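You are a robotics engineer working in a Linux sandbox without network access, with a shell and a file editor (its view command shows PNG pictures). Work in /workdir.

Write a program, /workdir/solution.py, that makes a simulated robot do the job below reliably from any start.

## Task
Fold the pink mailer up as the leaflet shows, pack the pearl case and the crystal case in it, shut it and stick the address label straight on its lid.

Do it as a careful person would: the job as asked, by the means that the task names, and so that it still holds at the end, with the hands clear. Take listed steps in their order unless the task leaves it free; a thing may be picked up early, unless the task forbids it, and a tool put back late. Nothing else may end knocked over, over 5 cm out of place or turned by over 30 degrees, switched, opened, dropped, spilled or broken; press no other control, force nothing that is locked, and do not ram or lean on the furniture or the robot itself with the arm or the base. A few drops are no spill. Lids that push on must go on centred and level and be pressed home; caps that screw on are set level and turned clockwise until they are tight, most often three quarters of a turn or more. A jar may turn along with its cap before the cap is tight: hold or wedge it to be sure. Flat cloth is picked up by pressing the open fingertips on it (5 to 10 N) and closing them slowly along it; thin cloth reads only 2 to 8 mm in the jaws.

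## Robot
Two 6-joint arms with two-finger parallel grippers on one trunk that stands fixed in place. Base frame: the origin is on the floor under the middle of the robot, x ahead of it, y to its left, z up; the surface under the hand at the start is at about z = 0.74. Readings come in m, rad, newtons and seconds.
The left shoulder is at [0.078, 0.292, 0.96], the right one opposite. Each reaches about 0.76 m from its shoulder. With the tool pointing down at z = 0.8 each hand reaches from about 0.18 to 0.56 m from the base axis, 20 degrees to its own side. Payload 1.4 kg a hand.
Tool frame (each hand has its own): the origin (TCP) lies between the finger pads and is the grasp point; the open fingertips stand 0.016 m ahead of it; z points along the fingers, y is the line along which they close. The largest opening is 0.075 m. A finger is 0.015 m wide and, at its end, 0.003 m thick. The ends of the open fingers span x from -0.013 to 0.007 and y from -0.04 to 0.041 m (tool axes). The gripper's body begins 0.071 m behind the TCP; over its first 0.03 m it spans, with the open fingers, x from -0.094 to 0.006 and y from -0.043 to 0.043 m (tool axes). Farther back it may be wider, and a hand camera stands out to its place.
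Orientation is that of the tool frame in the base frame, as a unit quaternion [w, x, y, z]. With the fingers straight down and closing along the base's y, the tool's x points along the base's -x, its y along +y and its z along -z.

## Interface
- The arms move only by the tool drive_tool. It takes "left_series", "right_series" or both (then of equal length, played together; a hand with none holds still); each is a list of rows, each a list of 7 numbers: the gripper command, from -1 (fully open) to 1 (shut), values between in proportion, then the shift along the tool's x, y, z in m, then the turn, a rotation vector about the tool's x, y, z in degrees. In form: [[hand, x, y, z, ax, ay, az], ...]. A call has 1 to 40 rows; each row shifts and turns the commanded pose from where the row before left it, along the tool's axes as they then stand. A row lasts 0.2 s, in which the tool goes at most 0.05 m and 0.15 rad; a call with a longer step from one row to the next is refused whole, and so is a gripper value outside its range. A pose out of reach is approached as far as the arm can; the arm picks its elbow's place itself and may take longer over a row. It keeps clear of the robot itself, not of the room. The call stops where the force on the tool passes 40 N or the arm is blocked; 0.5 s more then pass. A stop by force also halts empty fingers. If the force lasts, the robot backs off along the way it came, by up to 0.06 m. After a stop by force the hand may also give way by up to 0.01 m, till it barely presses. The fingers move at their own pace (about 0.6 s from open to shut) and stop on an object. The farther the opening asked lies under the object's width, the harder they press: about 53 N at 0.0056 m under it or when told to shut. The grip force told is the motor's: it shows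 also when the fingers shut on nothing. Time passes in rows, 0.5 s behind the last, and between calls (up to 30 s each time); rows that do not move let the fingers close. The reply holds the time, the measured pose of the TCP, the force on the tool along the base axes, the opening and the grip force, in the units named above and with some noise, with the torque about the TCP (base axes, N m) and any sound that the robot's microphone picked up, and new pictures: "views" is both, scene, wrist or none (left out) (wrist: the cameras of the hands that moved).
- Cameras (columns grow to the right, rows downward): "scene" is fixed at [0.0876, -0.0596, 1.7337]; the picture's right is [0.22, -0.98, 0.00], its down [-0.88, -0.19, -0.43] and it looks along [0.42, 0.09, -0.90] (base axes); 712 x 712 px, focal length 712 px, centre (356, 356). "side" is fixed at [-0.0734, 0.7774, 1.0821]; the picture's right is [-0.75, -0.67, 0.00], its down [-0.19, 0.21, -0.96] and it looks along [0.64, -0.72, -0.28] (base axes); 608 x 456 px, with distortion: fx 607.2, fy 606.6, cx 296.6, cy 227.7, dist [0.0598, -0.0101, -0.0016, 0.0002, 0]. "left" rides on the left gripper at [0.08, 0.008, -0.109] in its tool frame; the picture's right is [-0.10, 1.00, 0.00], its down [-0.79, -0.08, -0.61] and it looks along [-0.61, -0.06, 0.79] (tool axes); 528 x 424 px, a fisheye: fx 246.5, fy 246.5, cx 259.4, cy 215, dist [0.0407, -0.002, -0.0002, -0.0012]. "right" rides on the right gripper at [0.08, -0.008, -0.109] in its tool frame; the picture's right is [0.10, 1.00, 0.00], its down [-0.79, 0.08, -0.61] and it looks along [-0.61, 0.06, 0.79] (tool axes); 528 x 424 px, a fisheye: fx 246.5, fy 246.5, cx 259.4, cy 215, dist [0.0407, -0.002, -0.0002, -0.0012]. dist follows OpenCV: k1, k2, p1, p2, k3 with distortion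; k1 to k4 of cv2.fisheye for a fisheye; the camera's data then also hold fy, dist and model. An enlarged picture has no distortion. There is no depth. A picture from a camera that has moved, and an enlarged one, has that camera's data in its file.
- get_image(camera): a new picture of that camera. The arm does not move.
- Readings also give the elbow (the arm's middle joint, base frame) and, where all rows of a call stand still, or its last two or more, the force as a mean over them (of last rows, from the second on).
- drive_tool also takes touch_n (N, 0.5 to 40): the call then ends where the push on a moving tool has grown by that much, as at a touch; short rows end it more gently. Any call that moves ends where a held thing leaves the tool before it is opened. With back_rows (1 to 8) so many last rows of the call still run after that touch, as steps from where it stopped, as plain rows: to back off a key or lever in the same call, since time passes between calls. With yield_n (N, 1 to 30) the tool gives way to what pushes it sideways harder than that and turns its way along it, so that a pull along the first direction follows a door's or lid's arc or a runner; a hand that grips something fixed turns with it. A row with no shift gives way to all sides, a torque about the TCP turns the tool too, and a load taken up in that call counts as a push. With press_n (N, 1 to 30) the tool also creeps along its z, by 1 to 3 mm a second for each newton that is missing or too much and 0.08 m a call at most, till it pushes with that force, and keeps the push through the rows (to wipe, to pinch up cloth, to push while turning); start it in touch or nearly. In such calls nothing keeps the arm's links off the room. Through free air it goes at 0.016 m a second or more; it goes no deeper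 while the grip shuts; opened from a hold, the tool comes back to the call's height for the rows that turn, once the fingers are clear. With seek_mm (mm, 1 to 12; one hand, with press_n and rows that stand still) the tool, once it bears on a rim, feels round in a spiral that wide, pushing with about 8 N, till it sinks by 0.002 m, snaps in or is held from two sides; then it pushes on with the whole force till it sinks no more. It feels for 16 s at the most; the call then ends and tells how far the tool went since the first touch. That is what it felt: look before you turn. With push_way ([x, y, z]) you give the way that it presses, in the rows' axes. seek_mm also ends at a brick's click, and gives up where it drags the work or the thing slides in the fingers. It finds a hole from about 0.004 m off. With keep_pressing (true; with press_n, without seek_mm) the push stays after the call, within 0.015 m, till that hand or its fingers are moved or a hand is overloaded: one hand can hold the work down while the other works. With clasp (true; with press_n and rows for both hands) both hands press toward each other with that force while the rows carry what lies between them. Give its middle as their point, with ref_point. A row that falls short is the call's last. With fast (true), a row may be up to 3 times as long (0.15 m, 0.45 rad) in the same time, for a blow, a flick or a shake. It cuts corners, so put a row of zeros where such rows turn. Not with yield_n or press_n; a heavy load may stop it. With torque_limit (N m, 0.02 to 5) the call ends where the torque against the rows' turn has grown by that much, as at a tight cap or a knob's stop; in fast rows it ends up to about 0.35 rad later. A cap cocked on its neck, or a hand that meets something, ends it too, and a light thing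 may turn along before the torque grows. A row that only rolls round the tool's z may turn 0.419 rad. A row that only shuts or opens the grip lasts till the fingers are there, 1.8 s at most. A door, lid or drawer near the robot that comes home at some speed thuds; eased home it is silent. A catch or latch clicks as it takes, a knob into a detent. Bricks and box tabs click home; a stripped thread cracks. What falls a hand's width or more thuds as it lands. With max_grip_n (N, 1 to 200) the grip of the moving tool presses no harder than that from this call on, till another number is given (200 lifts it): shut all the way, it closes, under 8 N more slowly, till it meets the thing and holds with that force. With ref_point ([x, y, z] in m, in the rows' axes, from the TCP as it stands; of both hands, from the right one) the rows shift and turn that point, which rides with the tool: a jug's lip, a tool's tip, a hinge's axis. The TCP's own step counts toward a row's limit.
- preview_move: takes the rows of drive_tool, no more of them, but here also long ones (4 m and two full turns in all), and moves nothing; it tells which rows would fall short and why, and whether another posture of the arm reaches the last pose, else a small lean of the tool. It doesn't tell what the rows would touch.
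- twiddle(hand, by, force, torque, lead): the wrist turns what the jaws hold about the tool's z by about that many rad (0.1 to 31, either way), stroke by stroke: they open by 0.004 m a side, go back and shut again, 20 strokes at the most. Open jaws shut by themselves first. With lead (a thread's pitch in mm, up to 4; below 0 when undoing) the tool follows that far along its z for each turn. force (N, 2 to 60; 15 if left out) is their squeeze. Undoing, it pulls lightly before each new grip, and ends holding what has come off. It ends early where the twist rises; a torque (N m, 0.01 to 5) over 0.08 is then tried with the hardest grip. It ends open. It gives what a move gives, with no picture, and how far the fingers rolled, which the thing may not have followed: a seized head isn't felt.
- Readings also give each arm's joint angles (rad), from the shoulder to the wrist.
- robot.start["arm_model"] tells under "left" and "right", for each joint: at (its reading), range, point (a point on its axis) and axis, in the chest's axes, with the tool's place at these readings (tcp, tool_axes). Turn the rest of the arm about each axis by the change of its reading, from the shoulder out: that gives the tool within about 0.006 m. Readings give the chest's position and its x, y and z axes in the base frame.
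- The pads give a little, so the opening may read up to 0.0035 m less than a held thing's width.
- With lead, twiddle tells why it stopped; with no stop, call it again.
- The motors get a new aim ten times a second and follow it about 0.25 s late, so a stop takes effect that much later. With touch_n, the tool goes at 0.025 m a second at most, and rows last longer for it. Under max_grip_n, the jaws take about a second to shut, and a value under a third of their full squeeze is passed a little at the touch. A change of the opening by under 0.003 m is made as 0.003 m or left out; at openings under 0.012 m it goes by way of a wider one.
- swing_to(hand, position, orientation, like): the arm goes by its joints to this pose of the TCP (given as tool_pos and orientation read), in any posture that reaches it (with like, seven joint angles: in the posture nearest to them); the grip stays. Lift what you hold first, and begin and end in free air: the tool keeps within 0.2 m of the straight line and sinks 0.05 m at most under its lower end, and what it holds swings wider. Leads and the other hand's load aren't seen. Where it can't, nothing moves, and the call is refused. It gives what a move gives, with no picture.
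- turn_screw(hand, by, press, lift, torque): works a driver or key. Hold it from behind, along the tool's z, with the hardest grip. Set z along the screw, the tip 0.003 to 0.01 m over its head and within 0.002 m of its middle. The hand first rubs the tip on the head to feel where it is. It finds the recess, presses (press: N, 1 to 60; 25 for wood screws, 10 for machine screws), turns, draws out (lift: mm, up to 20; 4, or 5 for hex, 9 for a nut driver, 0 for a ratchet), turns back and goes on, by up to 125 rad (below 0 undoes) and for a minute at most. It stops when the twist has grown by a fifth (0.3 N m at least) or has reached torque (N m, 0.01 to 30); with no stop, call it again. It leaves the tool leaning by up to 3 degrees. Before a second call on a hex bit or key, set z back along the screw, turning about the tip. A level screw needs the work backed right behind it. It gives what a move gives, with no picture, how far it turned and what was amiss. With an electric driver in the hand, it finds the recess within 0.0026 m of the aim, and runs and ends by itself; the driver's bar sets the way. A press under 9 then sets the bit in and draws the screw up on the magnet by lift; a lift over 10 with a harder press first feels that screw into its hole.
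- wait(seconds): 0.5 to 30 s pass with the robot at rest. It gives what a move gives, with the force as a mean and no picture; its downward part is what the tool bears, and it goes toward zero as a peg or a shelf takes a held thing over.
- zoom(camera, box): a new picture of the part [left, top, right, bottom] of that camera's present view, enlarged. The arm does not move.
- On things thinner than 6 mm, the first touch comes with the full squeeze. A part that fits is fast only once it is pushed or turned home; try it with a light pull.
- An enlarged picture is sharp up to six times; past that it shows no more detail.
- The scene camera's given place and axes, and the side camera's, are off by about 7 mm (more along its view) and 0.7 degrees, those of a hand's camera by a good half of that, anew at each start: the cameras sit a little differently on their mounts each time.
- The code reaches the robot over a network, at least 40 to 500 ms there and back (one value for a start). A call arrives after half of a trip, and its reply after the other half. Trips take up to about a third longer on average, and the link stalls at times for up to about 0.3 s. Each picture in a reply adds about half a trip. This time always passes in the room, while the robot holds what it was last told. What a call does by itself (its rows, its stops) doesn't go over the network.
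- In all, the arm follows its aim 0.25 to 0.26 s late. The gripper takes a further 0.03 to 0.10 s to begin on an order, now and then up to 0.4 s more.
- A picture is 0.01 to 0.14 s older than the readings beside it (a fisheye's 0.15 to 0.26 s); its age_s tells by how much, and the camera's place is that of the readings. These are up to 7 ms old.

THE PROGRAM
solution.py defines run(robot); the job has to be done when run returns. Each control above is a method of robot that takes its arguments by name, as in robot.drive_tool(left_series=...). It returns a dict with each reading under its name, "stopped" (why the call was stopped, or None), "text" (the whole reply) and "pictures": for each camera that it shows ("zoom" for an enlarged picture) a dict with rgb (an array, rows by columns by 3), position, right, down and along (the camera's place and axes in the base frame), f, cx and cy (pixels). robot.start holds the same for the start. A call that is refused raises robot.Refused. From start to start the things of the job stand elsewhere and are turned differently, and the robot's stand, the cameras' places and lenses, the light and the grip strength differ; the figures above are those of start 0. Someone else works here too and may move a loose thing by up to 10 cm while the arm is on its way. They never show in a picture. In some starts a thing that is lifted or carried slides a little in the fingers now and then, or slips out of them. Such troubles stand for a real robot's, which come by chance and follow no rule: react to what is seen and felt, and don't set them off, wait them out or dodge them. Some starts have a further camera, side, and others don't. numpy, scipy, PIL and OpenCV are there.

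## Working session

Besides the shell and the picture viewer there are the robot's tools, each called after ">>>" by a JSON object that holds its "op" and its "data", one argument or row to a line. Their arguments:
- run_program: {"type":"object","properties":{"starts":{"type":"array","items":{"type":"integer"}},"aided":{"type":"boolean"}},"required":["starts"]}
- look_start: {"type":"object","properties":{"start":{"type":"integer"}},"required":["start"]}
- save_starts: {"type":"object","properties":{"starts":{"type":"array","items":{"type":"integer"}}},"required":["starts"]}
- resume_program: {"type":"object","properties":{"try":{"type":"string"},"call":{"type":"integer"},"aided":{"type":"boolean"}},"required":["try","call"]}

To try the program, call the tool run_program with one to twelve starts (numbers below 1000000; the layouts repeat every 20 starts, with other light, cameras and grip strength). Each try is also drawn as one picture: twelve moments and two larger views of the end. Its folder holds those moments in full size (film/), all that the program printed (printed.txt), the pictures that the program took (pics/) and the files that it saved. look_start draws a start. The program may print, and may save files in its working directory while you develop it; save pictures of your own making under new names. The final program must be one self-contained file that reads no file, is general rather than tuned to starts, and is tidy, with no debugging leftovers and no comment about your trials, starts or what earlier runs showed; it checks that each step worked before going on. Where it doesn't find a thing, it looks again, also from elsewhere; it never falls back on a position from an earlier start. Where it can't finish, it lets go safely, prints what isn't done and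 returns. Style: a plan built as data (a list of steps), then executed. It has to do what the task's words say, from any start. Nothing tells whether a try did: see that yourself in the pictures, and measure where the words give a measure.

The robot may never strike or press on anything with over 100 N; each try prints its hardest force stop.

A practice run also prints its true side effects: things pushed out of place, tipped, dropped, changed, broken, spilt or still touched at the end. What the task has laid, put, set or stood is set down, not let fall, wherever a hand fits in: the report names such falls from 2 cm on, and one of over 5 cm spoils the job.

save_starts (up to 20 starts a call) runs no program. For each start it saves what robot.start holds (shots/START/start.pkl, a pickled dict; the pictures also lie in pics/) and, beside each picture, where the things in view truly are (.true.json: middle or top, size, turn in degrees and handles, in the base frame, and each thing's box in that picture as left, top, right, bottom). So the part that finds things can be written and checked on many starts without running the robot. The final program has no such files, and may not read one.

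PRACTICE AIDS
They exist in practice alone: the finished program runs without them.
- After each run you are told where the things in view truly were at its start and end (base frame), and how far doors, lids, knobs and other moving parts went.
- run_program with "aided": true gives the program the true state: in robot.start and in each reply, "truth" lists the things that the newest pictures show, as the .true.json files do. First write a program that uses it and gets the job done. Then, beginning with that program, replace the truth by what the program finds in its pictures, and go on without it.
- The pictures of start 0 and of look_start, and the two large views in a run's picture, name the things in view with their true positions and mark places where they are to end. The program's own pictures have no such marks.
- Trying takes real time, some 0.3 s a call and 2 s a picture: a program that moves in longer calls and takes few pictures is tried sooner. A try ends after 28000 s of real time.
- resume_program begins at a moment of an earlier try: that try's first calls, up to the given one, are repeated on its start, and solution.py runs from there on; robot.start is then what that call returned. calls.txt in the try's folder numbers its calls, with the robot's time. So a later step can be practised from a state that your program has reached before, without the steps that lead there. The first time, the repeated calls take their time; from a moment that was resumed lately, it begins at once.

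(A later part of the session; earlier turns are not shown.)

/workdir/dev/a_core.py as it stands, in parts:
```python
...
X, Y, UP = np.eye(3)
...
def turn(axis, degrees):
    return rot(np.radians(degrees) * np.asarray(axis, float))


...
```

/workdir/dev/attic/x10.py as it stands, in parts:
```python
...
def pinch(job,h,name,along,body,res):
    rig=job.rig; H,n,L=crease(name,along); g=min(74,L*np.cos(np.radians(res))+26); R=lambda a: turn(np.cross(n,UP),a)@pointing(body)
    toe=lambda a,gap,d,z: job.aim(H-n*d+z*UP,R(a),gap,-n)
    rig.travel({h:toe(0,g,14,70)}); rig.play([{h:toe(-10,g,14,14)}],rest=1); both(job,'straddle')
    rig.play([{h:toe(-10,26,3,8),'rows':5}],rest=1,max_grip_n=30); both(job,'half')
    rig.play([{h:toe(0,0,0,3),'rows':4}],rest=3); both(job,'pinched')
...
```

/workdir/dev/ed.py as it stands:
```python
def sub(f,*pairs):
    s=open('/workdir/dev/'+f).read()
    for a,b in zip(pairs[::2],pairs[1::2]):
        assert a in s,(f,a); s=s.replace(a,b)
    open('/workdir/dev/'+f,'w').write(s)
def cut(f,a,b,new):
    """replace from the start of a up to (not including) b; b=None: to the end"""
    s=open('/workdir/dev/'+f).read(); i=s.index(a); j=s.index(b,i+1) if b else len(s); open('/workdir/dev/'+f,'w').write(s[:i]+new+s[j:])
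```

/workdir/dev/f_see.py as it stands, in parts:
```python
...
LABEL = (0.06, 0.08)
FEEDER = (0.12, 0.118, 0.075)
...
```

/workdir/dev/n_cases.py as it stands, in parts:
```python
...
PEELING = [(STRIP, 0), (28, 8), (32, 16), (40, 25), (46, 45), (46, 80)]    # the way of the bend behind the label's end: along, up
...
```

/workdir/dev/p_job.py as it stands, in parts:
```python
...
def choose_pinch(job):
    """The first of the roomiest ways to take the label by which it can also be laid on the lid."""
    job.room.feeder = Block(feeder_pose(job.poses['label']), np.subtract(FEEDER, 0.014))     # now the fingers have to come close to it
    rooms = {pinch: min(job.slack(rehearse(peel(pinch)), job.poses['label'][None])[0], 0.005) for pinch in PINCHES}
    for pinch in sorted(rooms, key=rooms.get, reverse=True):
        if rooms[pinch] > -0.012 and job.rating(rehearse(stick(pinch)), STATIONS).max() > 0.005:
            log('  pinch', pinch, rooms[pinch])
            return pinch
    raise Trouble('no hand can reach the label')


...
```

```bash
cd /workdir/dev; cat m_moves.py; cat x_peel.py
```

```text
# ---------------------------------------------------------------- moves, as data in a thing's own frame

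Move = namedtuple('Move', 'verb hand aims options')
NONE = np.zeros(3)


def aim(point, axes, gap=0.0, finger=NONE, force=NONE, rows=1):
    """An aim given in mm. With `finger`, the point is for the fingertip on that side; `force` is what it pushes with."""
    offset = axes[:, 1] * np.sign(axes[:, 1] @ finger) * gap / 2000
    return Aim(np.asarray(point) / 1000 - offset, axes, gap / 1000, push(force, offset), rows)


def pointing(body, tilt=0.0, lean=0.0):
    """A stance in the mailer's frame; its directions are counted from the mailer's y, toward its left."""
    return stance(body + 90, tilt, lean + 90)


def approach(hand, goal, by='mailer'):
    """Through free air, round whatever is in the way; from there the hand's camera checks where this thing is."""
    return Move('approach', hand, [goal], {'by': by})


def go(hand, *aims, **options):
    """Straight from aim to aim."""
    return Move('go', hand, aims, options)


def leave(hand, *aims, **options):
    """Like go; then the hand is free and returns to its lookout."""
    return Move('leave', hand, aims, options)


def spare(hand, *aims):
    """Aims that are not gone to, but for which there has to be room."""
    return Move('spare', hand, aims, {})


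def held(hand, name, width):
    """The fingers should now have a thing of this width (mm) between them."""
    return Move('held', hand, (), {'name': name, 'width': width / 1000})


def sticky(hand):
    """From here on the label may stick to this hand's fingers."""
    return Move('sticky', hand, (), {})


def bearing(hand):
    """The hand should now bear on something where it was aimed."""
    return Move('bearing', hand, (), {})


def keep(hand):
    """This hand's hold on the card is to outlast the step and any trouble."""
    return Move('keep', hand, (), {})


def expect(fact, otherwise):
    return Move('expect', None, (), {'fact': fact, 'otherwise': otherwise})


def hold(seconds=7):
    """A crease takes its set while it is held."""
    return Move('hold', None, (), {'seconds': seconds})


def look(**bent):
    """Find the mailer anew; the keywords tell which creases should have changed, and to what."""
    return Move('look', None, (), {'bent': {name.replace('_', ' '): angle for name, angle in bent.items()}})


def crease(name, along):
    """A point of a flat flap's crease, the way the flap runs from there, and its length."""
    _, start, way, outline = PANELS[name]
    out = np.array([*way, 0.0])
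    point = np.array([*start, 1.6]) + np.abs(np.cross(out, UP)) * along
    return point, out, ((np.array(outline) - start) @ way).max()


def if_small(deviation, most):
    """A felt deviation, or none if it is too large to be one, as when the moves are only rehearsed."""
    return deviation * (abs(deviation) < most)


def rest_angle(held):
    """Where a crease springs back to after it was held at this angle."""
    return 0.65 * (held - 12)


# ---------------------------------------------------------------- folding the tray

def flip(job, hand, name, along, body, most):
    """Lift a flat flap: one fingertip bears on the card inside the crease, the other on the flap's edge, and the hand rolls."""
    hinge, out, length = crease(name, along)
    press, squeezed = 13, 0.03

    def axes(angle):
        return turn(np.cross(out, UP), angle) @ pointing(body)

    def heel(height, force=0, rows=1):
        return aim(hinge + out * (length + 2.5) + (height - 1.6) * UP, axes(-2), length + 9.5, out, rows=rows)._replace(push=push(-force * UP))

    def toe(angle, force, opened=0, height=0, rows=1):
        span = inset * np.cos(np.radians(angle)) + np.sqrt(length ** 2 - (inset * np.sin(np.radians(angle))) ** 2) - angle / 30
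        one = aim(spot + height * UP, axes(angle), span + opened, -out, -force * UP, rows)
        return one if opened else one._replace(gap=squeezed)

    inset, spot = 4, hinge - 7 * out
    yield spare(hand, toe(most + 2, 0, 1))
    yield approach(hand, heel(60))
    yield go(hand, heel(4), rest=2, settle=True)
    yield go(hand, heel(0, rows=2), heel(0, press), rest=1)
    yield go(hand, Aim(gap=squeezed), rest=6, max_grip_n=10)
    inset += if_small(1000 * job.rig.gap(hand) - length - inset, 18)
    spot = hinge + out * (if_small((1000 * job.fingertip(hand) - hinge) @ out - (length - inset) / 2, 9) - inset)
    yield go(hand, *[toe(a, press) for a in (-1.5, 0, *np.linspace(2, most, most // 3))], rest=1)
    yield hold(5)
    yield go(hand, toe(most / 2, 0.6 * press), swing=0.08)
    yield leave(hand, toe(most / 2, 0, 10, 3, 3), toe(most / 2, 0, 10, 60), max_grip_n=200)


def sweep(job, hand, name, along, body, lean, gap, last, pin_at, pin_axes, force):
    """Get under a lifted flap and lay it over while the other hand pins the base: with the shut fingers, or with one finger's pad."""
    hinge, out, length = crease(name, along)
    axes, steep, thick = turn(np.cross(out, UP), -lean) @ pointing(body), (90 if gap else 101) - lean, 0.8 if gap else 2.5
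    first, rest, helper = np.clip(job.angles[name], 6, 90), rest_angle(last), OTHER[hand]

    def way(angle):
        return out * np.cos(np.radians(angle)) + UP * np.sin(np.radians(angle))

    def at(angle, off=0, force=0, height=0, rows=1):
        edge, face = hinge - PIVOT * UP + length * way(angle), max(angle, steep)
        depth = np.interp(angle, [35, 70], [min(length * way(first)[2] - gap / 25, 12), 12])
        return aim(edge - depth * way(face) - (thick + off) * way(face + 90) + height * UP, axes, gap, out, force * way(face + 90), rows)

    def pin(height, force=0, rows=1):
        return aim((*pin_at, height), pin_axes, force=-force * UP, rows=rows)

    yield approach(hand, at(first, 6, 0, 50))
    yield approach(helper, pin(85))
    yield go(helper, pin(6), pin(1.6, rows=2), pin(1.6, 14), rest=1)
    yield go(hand, at(first, 6), rest=1)
    yield go(hand, at(first, 0, force, rows=3), *[at(a, 0, force) for a in (*np.arange(first + 5, last, 5), last)], rest=2)
    yield hold()
    yield go(hand, *[at(a, 2) for a in np.linspace(last, rest - 5, 7)], at(rest - 5, 8), at(rest - 5, 10, 0, 55), rest=1)
    yield leave(helper, pin(1.6), pin(90))
    yield leave(hand)


def front_grip(hand, gap, height=0, force=0, rows=1):
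    """An aim on the raised front wall, near this hand's end of it."""
    side = SIDE[hand]
    point = on_panel('front', (side * 42, -76.6 - height, PIVOT), {'front': 90})
    return aim(point, pointing(side * 90, 32, -side * 90), gap, force=-force * UP, rows=rows)


def take_front(hand):
    yield approach(hand, front_grip(hand, 32, 55))
    yield go(hand, front_grip(hand, 32), rest=1)
    yield go(hand, front_grip(hand, 0), rest=2, max_grip_n=30)
    yield go(hand, front_grip(hand, 0, force=4))


def steady_front(job):
    """Have the left hand hold the front wall, for the lid's weight tips the blank while the back wall is half up."""
    if job.kept != 'left':
        yield from take_front('left')
        yield keep('left')
        yield look()


def release_front(hand):
    yield leave(hand, Aim(push=FREE), Aim(gap=0.024, rows=3), front_grip(hand, 24, 70))


def round_corner(hand, corner, inward, angle, off=0, force=0, rise=0, rows=1):
    """An aim that leads a flap round its upright crease at `corner` with one finger, the other one behind its wall."""
    side, c, s = SIDE[hand], np.cos(np.radians(angle)), np.sin(np.radians(angle))
    normal = -side * s * X + c * inward
    point = corner + side * (30 * c + 6) * X + (30 * s - 4 * np.clip(3 * c, 0, 1)) * inward + rise * UP - (1 + off) * normal
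    gap = min(60, (point - corner) @ inward + 1.3 + np.interp(angle, [90, 135], [14, 0])) if angle > 60 else 45
    return aim(point, pointing(side * 90, 38, -side * 90), gap, inward, force * normal, rows)


def fold_front_ear(job, hand):
    def at(*how, **more):
        return round_corner(hand, np.array([SIDE[hand] * 89.4, -54, 23]), Y, *how, **more)

    yield from take_front(OTHER[hand])
    yield approach(hand, at(0, 18, rise=55))
    yield go(hand, at(0, 18), rest=1)
    yield go(hand, *[at(a, 0, np.interp(a, [0, 110, 135], [0.4, 1, 0])) for a in range(0, 136, 9)], rest=1)
    yield go(hand, at(150, rows=2), at(163, rows=2)._replace(gap=0.012), rest=2)
    yield hold()
    yield go(hand, *[at(a, 1, rows=2) for a in (150, 130, 110, 95)], at(92, 6), at(92, 6, rise=50), rest=1)
    yield from release_front(OTHER[hand])
    yield leave(hand)


def ear_grip(wall, lean, gap, force=0, height=0, out=0, rows=1):
    """An aim on the right back ear, by which the right hand turns the back wall; `out` swings the ear outward."""
    point = on_panel('right back ear', (110.4, 78, PIVOT), {'back': wall, 'right back ear': 90 - out})
    return aim(point + height * UP, turn(UP, out) @ pointing(0, lean, 180), gap, force=-force * UP, rows=rows)


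def turn_back(first, last):
    yield approach('right', ear_grip(first, -8, 26, height=50))
    yield go('right', ear_grip(first, -8, 26), rest=1, settle=True)
    yield go('right', ear_grip(first, -8, 0), rest=3, max_grip_n=200)
    yield go('right', *[ear_grip(a, a - first - 8, 0, 3) for a in np.linspace(first, last, 13)], rest=2)


def lift_back(job):
    """The first part of the back wall's way, which is more than the wrist can turn at once."""
    first = job.angles['back']
    yield from steady_front(job)
    yield from turn_back(first, 66)
    yield hold()
    yield go('right', *[ear_grip(a, a - first - 8, 0, 1) for a in np.linspace(66, 35, 5)], rest=1)
    yield leave('right', ear_grip(35, 27 - first, 20, rows=3), ear_grip(35, 27 - first, 20, height=60))


def roll_side(job, hand, steadying=lambda firmly: ()):
    """Raise a side wall, roll its inner wall over the ears and press the tabs home; `steadying` gives the other hand's moves."""
    side, slid = SIDE[hand], 0

    def rolling(x, z, tilt, gap):
        return aim((side * x + slid, 12, z), turn(Y, side * tilt) @ pointing(0, 40, 180), gap, -side * X)

    def pressing(spin, lean, tilt, gap, x, y, z, force=0):
        return aim((side * x + slid, y, z), turn(Y, side * tilt) @ pointing(side * spin, lean, 180), gap, side * X + Y, -force * UP)

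    def roll(*stations, rest=1, **options):
        return go(hand, *[rolling(*s) for s in stations], step=0.007, swing=0.07, rest=rest, **options)

    def press(*stations, rest=1):
        return go(hand, *[pressing(*s) for s in stations], step=0.005, swing=0.06, rest=rest)

    climb = [(0, 41, 0, 14, 92.8, 12, 42), (20, 41, 3, 20, 95, 15, 46), (40, 38, 8, 30, 96, 21, 51), (55, 33, 14, 40, 94.5, 27, 55),
             (70, 29, 22, 48, 93, 32, 57), (79, 28, 30, 50, 92.5, 35, 58.5, 0.5)]
    yield approach(hand, rolling(212, 70, 45, 0))
    yield roll((210, 7, 45, 0))
    yield roll((196, 8, 45, 0), (192, 22, 45, 0), (185, 36, 45, 0), (167, 60, 45, 20), (154, 70, 45, 40), (141, 76, 45, 58),
               (104, 82, 45, 72), (76, 77, 45, 70))
    yield roll((70, 69, 45, 56), (66, 62, 45, 44))
    yield roll((64, 46, 36, 38), (64, 38, 28, 34))
    yield roll((70, 30, 14, 24))
    for outward in (0, 2, -1.5):
        yield roll((78, 24, 4, 18), (81, 14, 0, 16))
        yield roll((86, 14, 0, 6), rest=4, max_grip_n=20)
        yield hold()
        slid += if_small(1000 * job.fingertip(hand)[0] - side * (88 - outward) - slid, 11)
        yield roll((82, 16, 0, 14))
        yield press(*climb[:3])
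        yield press(*climb[3:])
        # the far fingertip bears on the wall's top, the near one swings the tabs out over their slots
        yield press((84, 28, 30, 50, 87.5, 37, 59.5, 1), (84, 28, 30, 50, 87.5, 37, 59.5, 4))
        yield press((80, 27, 14, 54, 88.5, 39, 59, 4), (78, 27, 3, 58, 89, 39, 59, 4), rest=2)
        yield press((80, 27, -4, 58, 89, 39, 59, 4), (84, 27, -7, 58, 89, 39, 59, 4), rest=2)
        for force in (10, 15, 20):
            yield press((84, 27, -7, 58, 89, 39, 58, force), rest=2)
            if not latched(job, hand):
                yield from steadying(False)
            if latched(job, hand):
                yield press((84, 27, -7, 58, 89, 39, 59, 2), (77, 27, -4, 58, 88, 39, 58))
                return (yield leave(hand, pressing(74, 27, 0, 58, 85, 36, 100), step=0.005))
        yield press((84, 27, -7, 58, 89, 39, 59, 4), (80, 27, 14, 54, 88.5, 39, 59, 4))
        yield from steadying(True)
        yield press((79, 28, 30, 50, 99, 35, 58.5), *climb[-2::-1])
    yield leave(hand, rolling(70, 50, 10, 44), rolling(70, 105, 10, 44), step=0.01)
    yield look(**{f'{hand} outer': 51, f'{hand} top': 36, f'{hand} inner': 72})
    yield expect(latched(job, hand), f'the {hand} wall has not clicked home')


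def latched(job, hand):
    """Whether a side wall's two tabs have been heard to click home."""
    return job.rig.clicks >= 2 + 2 * HANDS.index(hand)


def lock_left(job):
    """Stand the back wall up and keep it there till the left side wall has caught its ear."""
    def steadying(firmly):      # held firmly, the back wall leans in, which keeps the tabs from going home
        yield go('right', ear_grip(91 if firmly else 85, lean, 0, 6 if firmly else 2, out=27), rest=2)

    if job.kept == 'right':
        lean = np.degrees(np.arccos(-job.busy['right'].axes[2, 2]))
    else:
        first = np.clip(job.angles['back'], 25, 83)
        lean = 83 - first
        yield from steady_front(job)
        yield from turn_back(first, 91)
        yield go('right', ear_grip(91, lean, 0, 6))
        yield keep('right')
        yield from release_front('left')
    yield go('right', ear_grip(91, lean, 0, 6, out=14), ear_grip(91, lean, 0, 6, out=27), rest=1)
    yield look(back=91, right_back_ear=63)
    if not latched(job, 'left'):
        yield from roll_side(job, 'left', steadying)
    yield go('right', *[ear_grip(91, lean, 0, 3, out=a) for a in (18, 9, 0, -8)], rest=1)
    last = ear_grip(91, lean, 16, out=-8, rows=3)
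    yield leave('right', last, Aim(last.tip - 0.02 * last.axes[:, 2] + 0.065 * UP))


def lock_right(job):
    def pin(height, force=0, rows=1):
        return aim((-74.7, 0, 58.1 + height), turn(Y, -62) @ pointing(-90), 40, force=-force * UP, rows=rows)

    def ears(x, height):
        return aim((x, 0, height), pointing(90, 38, -90), 44)

    yield approach('left', pin(35))
    yield go('left', pin(4), pin(-2, rows=2), pin(0, 10), rest=1)
    yield bearing('left')
    if job.angles['right outer'] < 20:      # an ear that stands out would stop the wall
        yield approach('right', ears(116, 70))
        yield go('right', ears(116, 22), ears(100, 22), ears(86, 22), rest=2)
        yield leave('right', ears(108, 22), ears(116, 70))
    yield from roll_side(job, 'right')
    yield leave('left', pin(0), pin(80))


# ---------------------------------------------------------------- folding the lid and shutting it

def fold_wing(job, hand, tight=23):
    side, helper = SIDE[hand], OTHER[hand]
    axes = pointing(-side * 90, 38, side * 90)

    def lid(gap, back, rows=1):
        return aim(np.array([-side * 45, 53.4, 128]) - back * axes[:, 2], axes, gap, rows=rows)

    def at(*how, **more):
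        return round_corner(hand, np.array([side * 82.4, 53.4, 122]), -Y, *how, **more)

    yield approach(helper, lid(36, 105))
    yield go(helper, lid(36, 0), rest=1, settle=True)
    yield go(helper, lid(0, 0), rest=2, max_grip_n=30)
    yield approach(hand, at(0, 10, rise=50))
    yield go(hand, at(0, 10), rest=1)
    yield go(hand, *[at(a, 0, np.interp(a, [0, 110, 135], [0.3, 1.5, 0])) for a in range(0, 136, 9)], rest=1)
    yield go(hand, aim((side * 40, 54.2, 122), at(0).axes, tight, Y, rows=4), rest=2)
    yield hold()
    yield leave(hand, *[at(a, 1, rows=2) for a in (135, 120, 105, 92, 82)], at(78, 6), at(78, 6, rise=45))
    yield leave(helper, lid(30, 0, 3), lid(30, 105))


def on_ridge(height, force=0, rows=1):
    """An aim for the left hand's upper fingertip on the locked left wall, where it pins the tray."""
    return aim((-88.5 - 0.7 * max(height - 5, 0), 0, 57 + height), turn(Y, -35) @ pointing(0), 12, X, -force * UP, rows)


def pin_ridge():
    yield approach('left', on_ridge(43))
    yield go('left', on_ridge(5), rest=1, settle=True)
    yield go('left', on_ridge(-3.5, rows=3), on_ridge(-2, 5, 2), on_ridge(0, 18), rest=1)
    yield bearing('left')


def unpin_ridge():
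    yield leave('left', on_ridge(0), on_ridge(63))


def fold_tuck(job):
    """Pinch the tuck flap down to its crease and turn it while the lid leans back."""
    def at(lid, tuck, gap, along=9, aside=0, rows=1):
        point = on_panel('tuck', (25 + aside, 207.3 + along, PIVOT), {'back': 89.4, 'lid': lid, 'tuck': tuck})
        return aim(point, turn(X, lid + tuck) @ pointing(90, 20, -90), gap, rows=rows)

    lid, tuck = job.angles['lid'], job.angles['tuck']
    yield from pin_ridge()
    yield approach('right', at(lid, tuck, 36, 20, 95))
    yield go('right', at(lid, tuck, 36, 20), at(lid, tuck, 36), rest=1, settle=True)
    yield go('right', at(lid, tuck, 0), rest=2, max_grip_n=40)
    yield go('right', *[at(*stage) for stage in np.linspace((lid, tuck, 0, 9), (-30, 106, 0, 5), 18)], rest=1)
    yield hold()
    yield leave('right', *[at(*stage) for stage in np.linspace((-30, 106, 0, 5), (-9, 58, 0, 5), 6)],
                at(-9, 58, 24, 5, rows=3), at(-9, 58, 24, 40, 20), at(-9, 58, 24, 45, 100))
    yield from unpin_ridge()


def shut(job):
    """Bring the lid down with the far fingertip while the near one curls the tuck flap in behind the front wall."""
    def on(panel, along, lid, tuck=0):
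        return on_panel(panel, (25, PANELS[panel][1][1] + along, 0), {'back': 91, 'lid': lid, 'tuck': tuck})

    def spanning(lid, along, near, force=NONE, rows=1):
        far = on('lid', along, lid)
        span = far - near
        load = 110 * np.radians(0.5 * lid + 10) * (lid > 0) / along * turn(X, lid) @ -Y
        axes = turn(X, np.degrees(np.arctan2(span[2], span[1]))) @ pointing(90, 10, -90)
        return aim((far + near) / 2 + UP, axes, min(np.linalg.norm(span), 75), rows=rows)._replace(
            push=push(load, span / 2000) + push(force, -span / 2000))

    def both(lid, tuck, along, out):
        return spanning(lid, along, on('tuck', out, lid, tuck), 87 * np.radians(max(tuck - 62, 0)) / out * turn(X, lid + tuck) @ -Y)

    def one(lid, along, lean=0, gap=75, rows=1):
        return spanning(lid, along, on('lid', along, lid) - gap * (turn(X, lean) @ Y), rows=rows)

    def slowly(*aims, step=0.004):
        return go('right', *aims, step=step, rest=2)

    begin, end = one(np.clip(job.angles['lid'], -15, 0) - 21, 88), one(90, 80)
    yield from pin_ridge()
    yield approach('right', begin._replace(tip=begin.tip + (0.11, 0, 0.035)))
    yield slowly(begin._replace(tip=begin.tip + 0.035 * UP), begin, step=0.03)
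    yield slowly(*[one(a, np.interp(a, [-15, 45], [80, 72]), np.interp(a, [0, 45], [0, -18])) for a in range(-15, 46, 5)], step=0.01)
    yield slowly(one(45, 72, -18, 54, 3), both(45, 62, 70, 35), step=0.006)
    yield slowly(*[both(*stage) for stage in np.linspace((45, 62, 70, 35), (47, 120, 67, 33), 11)[1:]], step=0.006)
    yield slowly(both(60, 117, 67, 31))
    yield slowly(both(66, 115, 67, 30))
    yield slowly(both(75, 112, 67, 28))
    yield slowly(one(76, 68, 25, 36), one(76, 68, 8, 36))
    yield slowly(one(77, 70, 5, 50), one(78, 76, 3, 72))
    yield slowly(one(85, 80), end)
    for force in (3, 6):
        yield slowly(end._replace(push=push(-force * UP, 0.0375 * Y)))
    yield leave('right', end._replace(push=FREE), Aim(end.tip + 0.07 * UP), step=0.01)
    yield from unpin_ridge()

def shots(job,hand='right'):
    pts=in_room(job.poses['label'],[(x,y,0.075+z) for x in(-.05,.05) for y in(-.07,.04) for z in (-0.01,0.04)])
    for n in job.rig.fixed: job.rig.see(n,pts,8)
    job.rig.see(hand)
    t=_P[0].T.get('address label'); o,a=placed(job.poses['label']); p,R=job.rig.where(hand); g=job.rig.gap(hand)
    log('   label',(a.T@(np.array(t['centre'])-o)*1000).round(1),t['yaw'],t.get('tilt'),'tips',*[(a.T@(p+s*g/2*R[:,1]-o)*1000).round(1) for s in(-1,1)])
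def peel_test(job):
    job.locate('label'); pinch=job.pinch=PINCH or choose_pinch(job)
    for m in peel(pinch):
        job.perform([m],'label')
        if m.verb=='go': shots(job)
PINCH=None
PLAN[2:]=[('peel',peel_test)]
TRIES=1
```

```bash
cd /workdir/dev; ls ../runs | tail -12; for r in 094 095 096 097 098 099; do echo == $r; grep -h -E "label|pinch|TROUBLE" ../runs/${r}_*/log.txt | cut -c1-170 | tail -12; done; diff snaps/e/n_cases.py n_cases.py
```

```text
088_start31
089_start31
090_start31
091_start22
092_start22
093_start22
094_start30
095_start24
096_start24
097_start24
098_start24
099_start24
== 094
[74]   at label n4 e-2,3,-0.1 q0.89
[74]   pinch Pinch(hand='right', side=-1, tilt=35, roll=20, swing=0)
[82]    label [ 2.9  0.8 75. ] -73.0 0 tips [ -0.4 -48.1  62.8] [ -0.4 -24.1  79.6]
[86]    label [ 2.9  0.8 75. ] -73.0 0 tips [ -0.3 -33.2  62.4] [-0.4 -9.2 79.2]
[90]    label [ 3.2  1.7 80. ] -73.0 0 tips [  0.4 -29.   68.8] [  0.3 -16.2  77.6]
[94]    label [ 3.5  2.7 83. ] -73.0 0 tips [  0.2 -25.7  74.1] [  0.2 -17.7  79.8]
[98]    label [ 3.8  3.7 84. ] -73.0 0 tips [ -0.4 -23.9  76.7] [ -0.4 -19.3  80. ]
[102]    label [ 3.4  5.9 86. ] -73.0 0 tips [ -0.1 -19.4  80.9] [ -0.1 -19.   81.1]
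[106]    label [  4.    7.8 146. ] -73.0 57 tips [ -0.3  -4.  163.7] [ -0.3  -3.7 163.9]
== 095
[76]   at label n4 e-1,3,-1.2 q0.83
[76]   pinch Pinch(hand='right', side=-1, tilt=13, roll=14, swing=50) -0.0005331873132689673
[80]   TROUBLE a pose lies out of the right arm's reach
== 096
[76]   at label n4 e-1,3,-1.2 q0.83
== 097
[76]   at label n4 e-1,3,-1.2 q0.83
== 098
[76]   at label n4 e-1,3,-1.3 q0.83
[86]    label [ 3.4  0.4 75. ] -83.0 0 tips [ 0.  32.3 77.5] [ -0.4 -41.6  66. ]
[90]    label [ 3.4  0.4 75. ] -83.0 0 tips [-0.1 34.1 77.8] [ -0.5 -39.8  66.4]
[94]    label [ 3.1  7.4 87. ] -83.0 0 tips [ 0.5 48.5 98.7] [  0.6 -25.3  86.9]
[98]    label [ 2.7 13.5 89. ] -83.0 0 tips [ 0.2 59.1 96.5] [  0.3 -14.8  85. ]
[102]    label [ 2.7 13.5 93. ] -83.0 19 tips [  0.5 -12.5  85.7] [  0.5 -12.9  85.7]
[106]    label [  3.1   7.4 151. ] -84.0 82 tips [  0.5   5.3 164.6] [  0.5   5.1 164.5]
== 099
[76]   at label n4 e-1,3,-1.3 q0.82
[76]   pinch Pinch(hand='right', side=1, tilt=9, roll=-15) -0.011734690126488544
[84]    label [ 3.4  0.4 75. ] -83.0 0 tips [-0.3 31.8 77.6] [ -0.3 -42.1  65.7]
[88]    label [ 3.4  0.4 75. ] -83.0 0 tips [-0.6 34.4 77. ] [ -0.6 -39.5  65.6]
[92]    label [ 3.1  7.4 87. ] -83.0 0 tips [ 0.3 48.6 98.6] [  0.4 -25.2  86.9]
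[96]    label [ 2.2 28.6 76. ] -85.0 1 tips [ 0.1 -2.  86. ] [  0.1 -13.   84.3]
[100]    label [ 2.2 28.6 76. ] -85.0 1 tips [  0.  -12.5  84.7] [  0.  -12.5  84.7]
[104]    label [ 2.2 28.6 76. ] -85.0 1 tips [ -0.6   6.6 164.1] [ -0.6   6.6 164.1]
41,42c41,45
< Pinch = namedtuple('Pinch', 'hand side tilt roll')      # the side that the gripper's body is on, and how the hand leans
< PINCHES = [Pinch(hand, side, tilt, roll) for roll in (0, 20, 40, 60) for tilt in (35, 28, 22) for side in (1, -1) for hand in HANDS]
---
> Pinch = namedtuple('Pinch', 'hand side tilt roll')      # the side of the gripper's body, and how the hand leans
> PINCHES = [Pinch(hand, side, *how) for how in ((35, 0), (35, 20), (28, 0), (28, 20), (20, 0), (13, 0), (9, 0), (9, -15))
>            for side in (1, -1) for hand in HANDS]
> STRIP = 26.7    # the length of the label's end that bends up, mm
> PEELING = [(STRIP, 0), (28, 8), (32, 16), (40, 25), (46, 45), (46, 80)]    # the way of the bend behind the label's end: along, up
52,54c55,58
< def on_feeder(pinch, along, height, gap=0, rows=1):
<     """An aim for the lower fingertip, from the label's overhanging end."""
<     return aim((0, along - 500 * LABEL[1], 1000 * FEEDER[2] + height), pinching(pinch, pinch.tilt), gap, -Y, rows=rows)
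---
> def on_feeder(pinch, along, height, gap=0, behind=9, rows=1):
>     """An aim for the lower fingertip, so far behind a point that is given from the label's overhanging end."""
>     point = np.array([0, along - 500 * LABEL[1], 1000 * FEEDER[2] + height]) + behind * turn(X, pinch.tilt) @ UP
>     return aim(point, pinching(pinch, pinch.tilt), gap, -Y, rows=rows)
58,69c62,79
<     """Scoop up the end that overhangs the feeder, and draw the label off."""
<     def at(*how):
<         return on_feeder(pinch, *how)
< 
<     def scooping(*stages, **options):
<         return go(pinch.hand, *[at(8 + 7 * t, -12 + 14 * t, 30 * (1 - t), 2) for t in stages], step=0.005, rest=2, **options)
< 
<     yield approach(pinch.hand, at(-25, 30, 30), 'label')
<     yield go(pinch.hand, at(-8, -12, 30), rest=1, settle=True)
<     yield go(pinch.hand, at(7.5, -12, 30), step=0.005, rest=2)
<     yield scooping(0.15, 0.3, 0.45, 0.6)
<     yield scooping(0.8, 1, max_grip_n=30)
---
>     """Scoop up the end that overhangs the feeder, pinch it and draw the label off."""
>     def scooping(angle, ahead, over=0):
>         along, height = STRIP * (X - heading(angle))[:2] * [1, -1]
>         return on_feeder(pinch, along + ahead, height + over, gap, -under, 2)
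> 
>     def slowly(*aims, rest=2, **options):
>         return go(pinch.hand, *aims, step=0.005, rest=rest, **options)
> 
>     slope, back = np.radians(pinch.tilt), 3 - pinch.tilt / 2
>     gap = min(17 / np.sin(slope), 75)
>     under = min(gap * np.sin(slope) - 2.5, 12) / np.cos(slope)
>     yield approach(pinch.hand, scooping(0, back - 2, 45), 'label')
>     yield go(pinch.hand, scooping(0, back - 2), rest=1, settle=True)
>     yield slowly(scooping(0, 0))
>     yield sticky(pinch.hand)
>     yield slowly(scooping(4, 2), *[scooping(angle, 3) for angle in range(10, 51, 10)])
>     yield slowly(*[on_feeder(pinch, *PEELING[0], narrower) for narrower in np.arange(gap, 7, -4)])
>     yield slowly(on_feeder(pinch, *PEELING[0]), rest=5, max_grip_n=30)
71c81
<     yield go(pinch.hand, at(19, 15), at(28, 35), at(35, 60), at(35, 90), step=0.005, rest=1)
---
>     yield slowly(*[on_feeder(pinch, *place) for place in PEELING])
75,77c85,87
<     stages = [(35, 90), (35, 60), (28, 35), (19, 15), (15, 2), (15, 2, 10, 3), (0, 0, 10), (-8, 30, 10)]
<     yield approach(pinch.hand, on_feeder(pinch, *stages[0]), None)
<     yield leave(pinch.hand, *[on_feeder(pinch, *stage) for stage in stages], step=0.005)
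---
>     down = [on_feeder(pinch, *place) for place in PEELING[::-1]]
>     yield approach(pinch.hand, down[0], None)
>     yield leave(pinch.hand, *down, on_feeder(pinch, *PEELING[0], 10, rows=4), on_feeder(pinch, *PEELING[0], 10, 50), step=0.005)
82c92
<     hand, helper, reach = pinch.hand, OTHER[pinch.hand], 59.5
---
>     hand, helper, reach = pinch.hand, OTHER[pinch.hand], 56
```

```bash
cd /workdir/dev; python3 - <<'E'
import sys; sys.path.insert(0,'/workdir/dev')
from ed import *
sub('n_cases.py',
'''def on_feeder(pinch, along, height, gap=0, behind=9, rows=1):
    """An aim for the lower fingertip, so far behind a point that is given from the label's overhanging end."""
    point = np.array([0, along - 500 * LABEL[1], 1000 * FEEDER[2] + height]) + behind * turn(X, pinch.tilt) @ UP
''','''def on_feeder(pinch, along, height, gap=0, behind=9, short=0, rows=1):
    """An aim for the lower fingertip, so far behind and short of a point that is given from the label's overhanging end."""
    point = np.array([0, along - 500 * LABEL[1], 1000 * FEEDER[2] + height]) + turn(X, pinch.tilt) @ [0, -short, behind]
''',
"gap, -under, 2)","gap, -under, rows=2)",
"for angle in range(10, 51, 10)])","for angle in np.linspace(10, 62 - pinch.tilt, 5)])",
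"*PEELING[0], narrower) for narrower in np.arange(gap, 7, -4)])","*PEELING[0], narrower, short=10) for narrower in np.arange(20, gap + 1, 5)[::-1]])")
sub('p_job.py',"rooms[pinch] > -0.012","rooms[pinch] > -0.015")
E
./bld -r 083_start24 2 x_peel.py
```

```text
resume: try 083_start24 call 71
built 158874
```

>>> {"op": "resume_program", "data": {
  "try": "083_start24",
  "call": 71
}}

```text
start 24: the program ran to its end; ended at 128 s after 35 calls; force stops 0; side effects: parcel label is still touched; picture: runs/100_start24/film.png
truly, at the start (base frame, m): pink mailer middle [0.337, 0.062, 0.741], turned -176.0 degrees; pearl case middle [0.447, 0.237, 0.748], turned -33.0 degrees; pink mailer inside top [0.338, 0.058, 0.742], turned -176.0 degrees; crystal case middle [0.293, 0.25, 0.748], turned -67.0 degrees; address label middle [0.241, -0.32, 0.815], turned -83.0 degrees; pink mailer right lid wing middle [0.247, -0.104, 0.741], turned to 0.0 degrees (shut 90.0, open 0.0); pink mailer right back ear middle [0.232, -0.024, 0.741], turned to 0.0 degrees (shut 90.0, open 0.0); pink mailer lid middle [0.349, -0.095, 0.741], turned to -0.0 degrees (shut 90.0, open 0.0); pink mailer back wall middle [0.343, -0.017, 0.741], turned to -0.0 degrees (shut 90.0, open 0.0); pink mailer right outer wall middle [0.218, 0.054, 0.741], turned to -0.0 degrees (shut 90.0, open 0.0); pink mailer tuck flap middle [0.354, -0.169, 0.741], turned to -0.0 degrees (shut 90.0, open 0.0); pink mailer right wall top middle [0.188, 0.051, 0.741], turned to 0.0 degrees (shut 90.0, open 0.0); pink mailer right inner wall middle [0.159, 0.049, 0.741], turned to 0.0 degrees (shut 90.0, open 0.0); pink mailer front wall middle [0.332, 0.141, 0.741], turned to 0.0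 degrees (shut 90.0, open 0.0); pink mailer left lid wing middle [0.451, -0.089, 0.741], turned to 0.0 degrees (shut 90.0, open 0.0); pink mailer left front ear middle [0.443, 0.148, 0.741], turned to -0.0 degrees (shut 90.0, open 0.0)
truly, at the end (base frame, m): pink mailer middle [0.337, 0.062, 0.741], turned -176.0 degrees; pearl case middle [0.447, 0.237, 0.748], turned -33.0 degrees; pink mailer inside top [0.338, 0.058, 0.742], turned -176.0 degrees; crystal case middle [0.293, 0.25, 0.748], turned -67.0 degrees; address label middle [0.249, -0.319, 0.883], turned -84.0 degrees; label feeder middle [0.284, -0.315, 0.777], turned -83.0 degrees; pink mailer tuck flap middle [0.354, -0.169, 0.741], turned to -0.0 degrees (shut 90.0, open 0.0); pink mailer front wall middle [0.332, 0.141, 0.741], turned to 0.0 degrees (shut 90.0, open 0.0); pink mailer right lid wing middle [0.247, -0.104, 0.741], turned to 0.0 degrees (shut 90.0, open 0.0); pink mailer right front ear middle [0.22, 0.132, 0.741], turned to -0.0 degrees (shut 90.0, open 0.0); pink mailer left front ear middle [0.443, 0.148, 0.741], turned to -0.0 degrees (shut 90.0, open 0.0); pink mailer lid middle [0.349, -0.095, 0.741], turned to -0.0 degrees (shut 90.0, open 0.0); pink mailer right outer wall middle [0.218, 0.054, 0.741], turned to -0.0 degrees (shut 90.0, open 0.0); pink mailer left outer wall middle [0.457, 0.071, 0.741], turned to -0.0 degrees (shut 90.0, open 0.0); pink mailer right back ear middle [0.232, -0.024, 0.741], turned to 0.0 degrees (shut 90.0, open 0.0); pink mailer right wall top middle [0.188, 0.051, 0.741], turned to 0.0 degrees (shut 90.0, open 0.0)
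truly, parts that move: pink mailer right lid wing turns from 90 (shut) to 0 (open) degrees: 0 at the start, 0 to 0 on the way, 0 at the end; pink mailer right back ear turns from 90 (shut) to 0 (open) degrees: 0 at the start, 0 to 0 on the way, 0 at the end; pink mailer lid turns from 90 (shut) to 0 (open) degrees: -0 at the start, -0 to -0 on the way, -0 at the end; pink mailer back wall turns from 90 (shut) to 0 (open) degrees: -0 at the start, -0 to -0 on the way, -0 at the end; pink mailer right outer wall turns from 90 (shut) to 0 (open) degrees: -0 at the start, -0 to -0 on the way, -0 at the end; pink mailer tuck flap turns from 90 (shut) to 0 (open) degrees: -0 at the start, -0 to -0 on the way, -0 at the end; pink mailer right wall top turns from 90 (shut) to 0 (open) degrees: 0 at the start, 0 to 0 on the way, 0 at the end; pink mailer right inner wall turns from 90 (shut) to 0 (open) degrees: 0 at the start, 0 to 0 on the way, 0 at the end
```

```bash
cd /workdir/dev; grep -h -E "label|pinch|TROUBLE" ../runs/100_*/log.txt | cut -c1-170 | tail -12; ls ../runs/100_start24/pics | tail -24; cat mont
```

```text
[76]   at label n4 e-1,3,-1.3 q0.83
[76]   pinch Pinch(hand='right', side=1, tilt=9, roll=-15) -0.011754097788785094
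[86]    label [ 3.4  0.4 75. ] -83.0 0 tips [ 0.1 32.5 78. ] [  0.3 -41.4  66.1]
[90]    label [ 3.4  0.4 75. ] -83.0 0 tips [-0.9 34.5 77.1] [ -0.9 -39.4  65.8]
[94]    label [ 3.4  0.4 75. ] -83.0 0 tips [ 0.1 50.1 98.8] [  0.1 -23.8  87.2]
[98]    label [ 3.4  0.4 75. ] -83.0 0 tips [ 0.8 -4.2 86. ] [  0.7 -24.1  82.9]
[102]    label [ 3.4  0.4 75. ] -83.0 0 tips [  0.1 -15.4  84.6] [  0.1 -15.8  84.5]
[106]    label [ 3.4  0.4 75. ] -83.0 0 tips [ -0.    5.9 164.4] [ -0.    5.5 164.3]
107_zoom.json
107_zoom.png
108_zoom.json
108_zoom.png
109_right.json
109_right.png
112_zoom.json
112_zoom.png
113_zoom.json
113_zoom.png
114_right.json
114_right.png
116_zoom.json
116_zoom.png
117_zoom.json
117_zoom.png
118_right.json
118_right.png
121_zoom.json
121_zoom.png
122_zoom.json
122_zoom.png
123_right.json
123_right.png
#!/usr/bin/env python3
"""mont RUN cols size n1 n2 ... : montage of pictures by call number (RUN '-' = newest) -> view/m.png"""
import sys,glob,cv2,numpy as np,os
run=sys.argv[1]
run=sorted(glob.glob('/workdir/runs/*'),key=os.path.getmtime)[-1] if run=='-' else glob.glob('/workdir/runs/'+run+'*')[0]
cols,size=int(sys.argv[2]),int(sys.argv[3]); fs=[]
for a in sys.argv[4:]:
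    fs+=sorted(glob.glob(f'{run}/pics/{int(a):03d}_*.png') if a.isdigit() else (glob.glob(f'{run}/pics/*{a}*.png') or glob.glob(f'{run}/{a}*.png') or glob.glob(f'{run}/{a}*.jpg')))
ims=[]
for f in fs:
    im=cv2.imread(f); k=size/im.shape[1]; im=cv2.resize(im,None,fx=k,fy=k,interpolation=cv2.INTER_AREA)
    im=im[:,:size]
    cv2.putText(im,os.path.basename(f)[:-4],(3,14),0,0.45,(0,255,255),1); ims.append(im)
rows=[]
for i in range(0,len(ims),cols):
    r=ims[i:i+cols]; H=max(x.shape[0] for x in r); R=np.zeros((H,size*cols,3),np.uint8)
    for j,x in enumerate(r): R[:x.shape[0],j*size:j*size+x.shape[1]]=x
    rows.append(R)
cv2.imwrite('/workdir/view/m.png',np.vstack(rows)); print(run,len(ims))
```

```bash
cd /workdir/dev; ./mont 100 4 330 107 108 112 113 116 117 121 122
```

```text
/workdir/runs/100_start24 8
```

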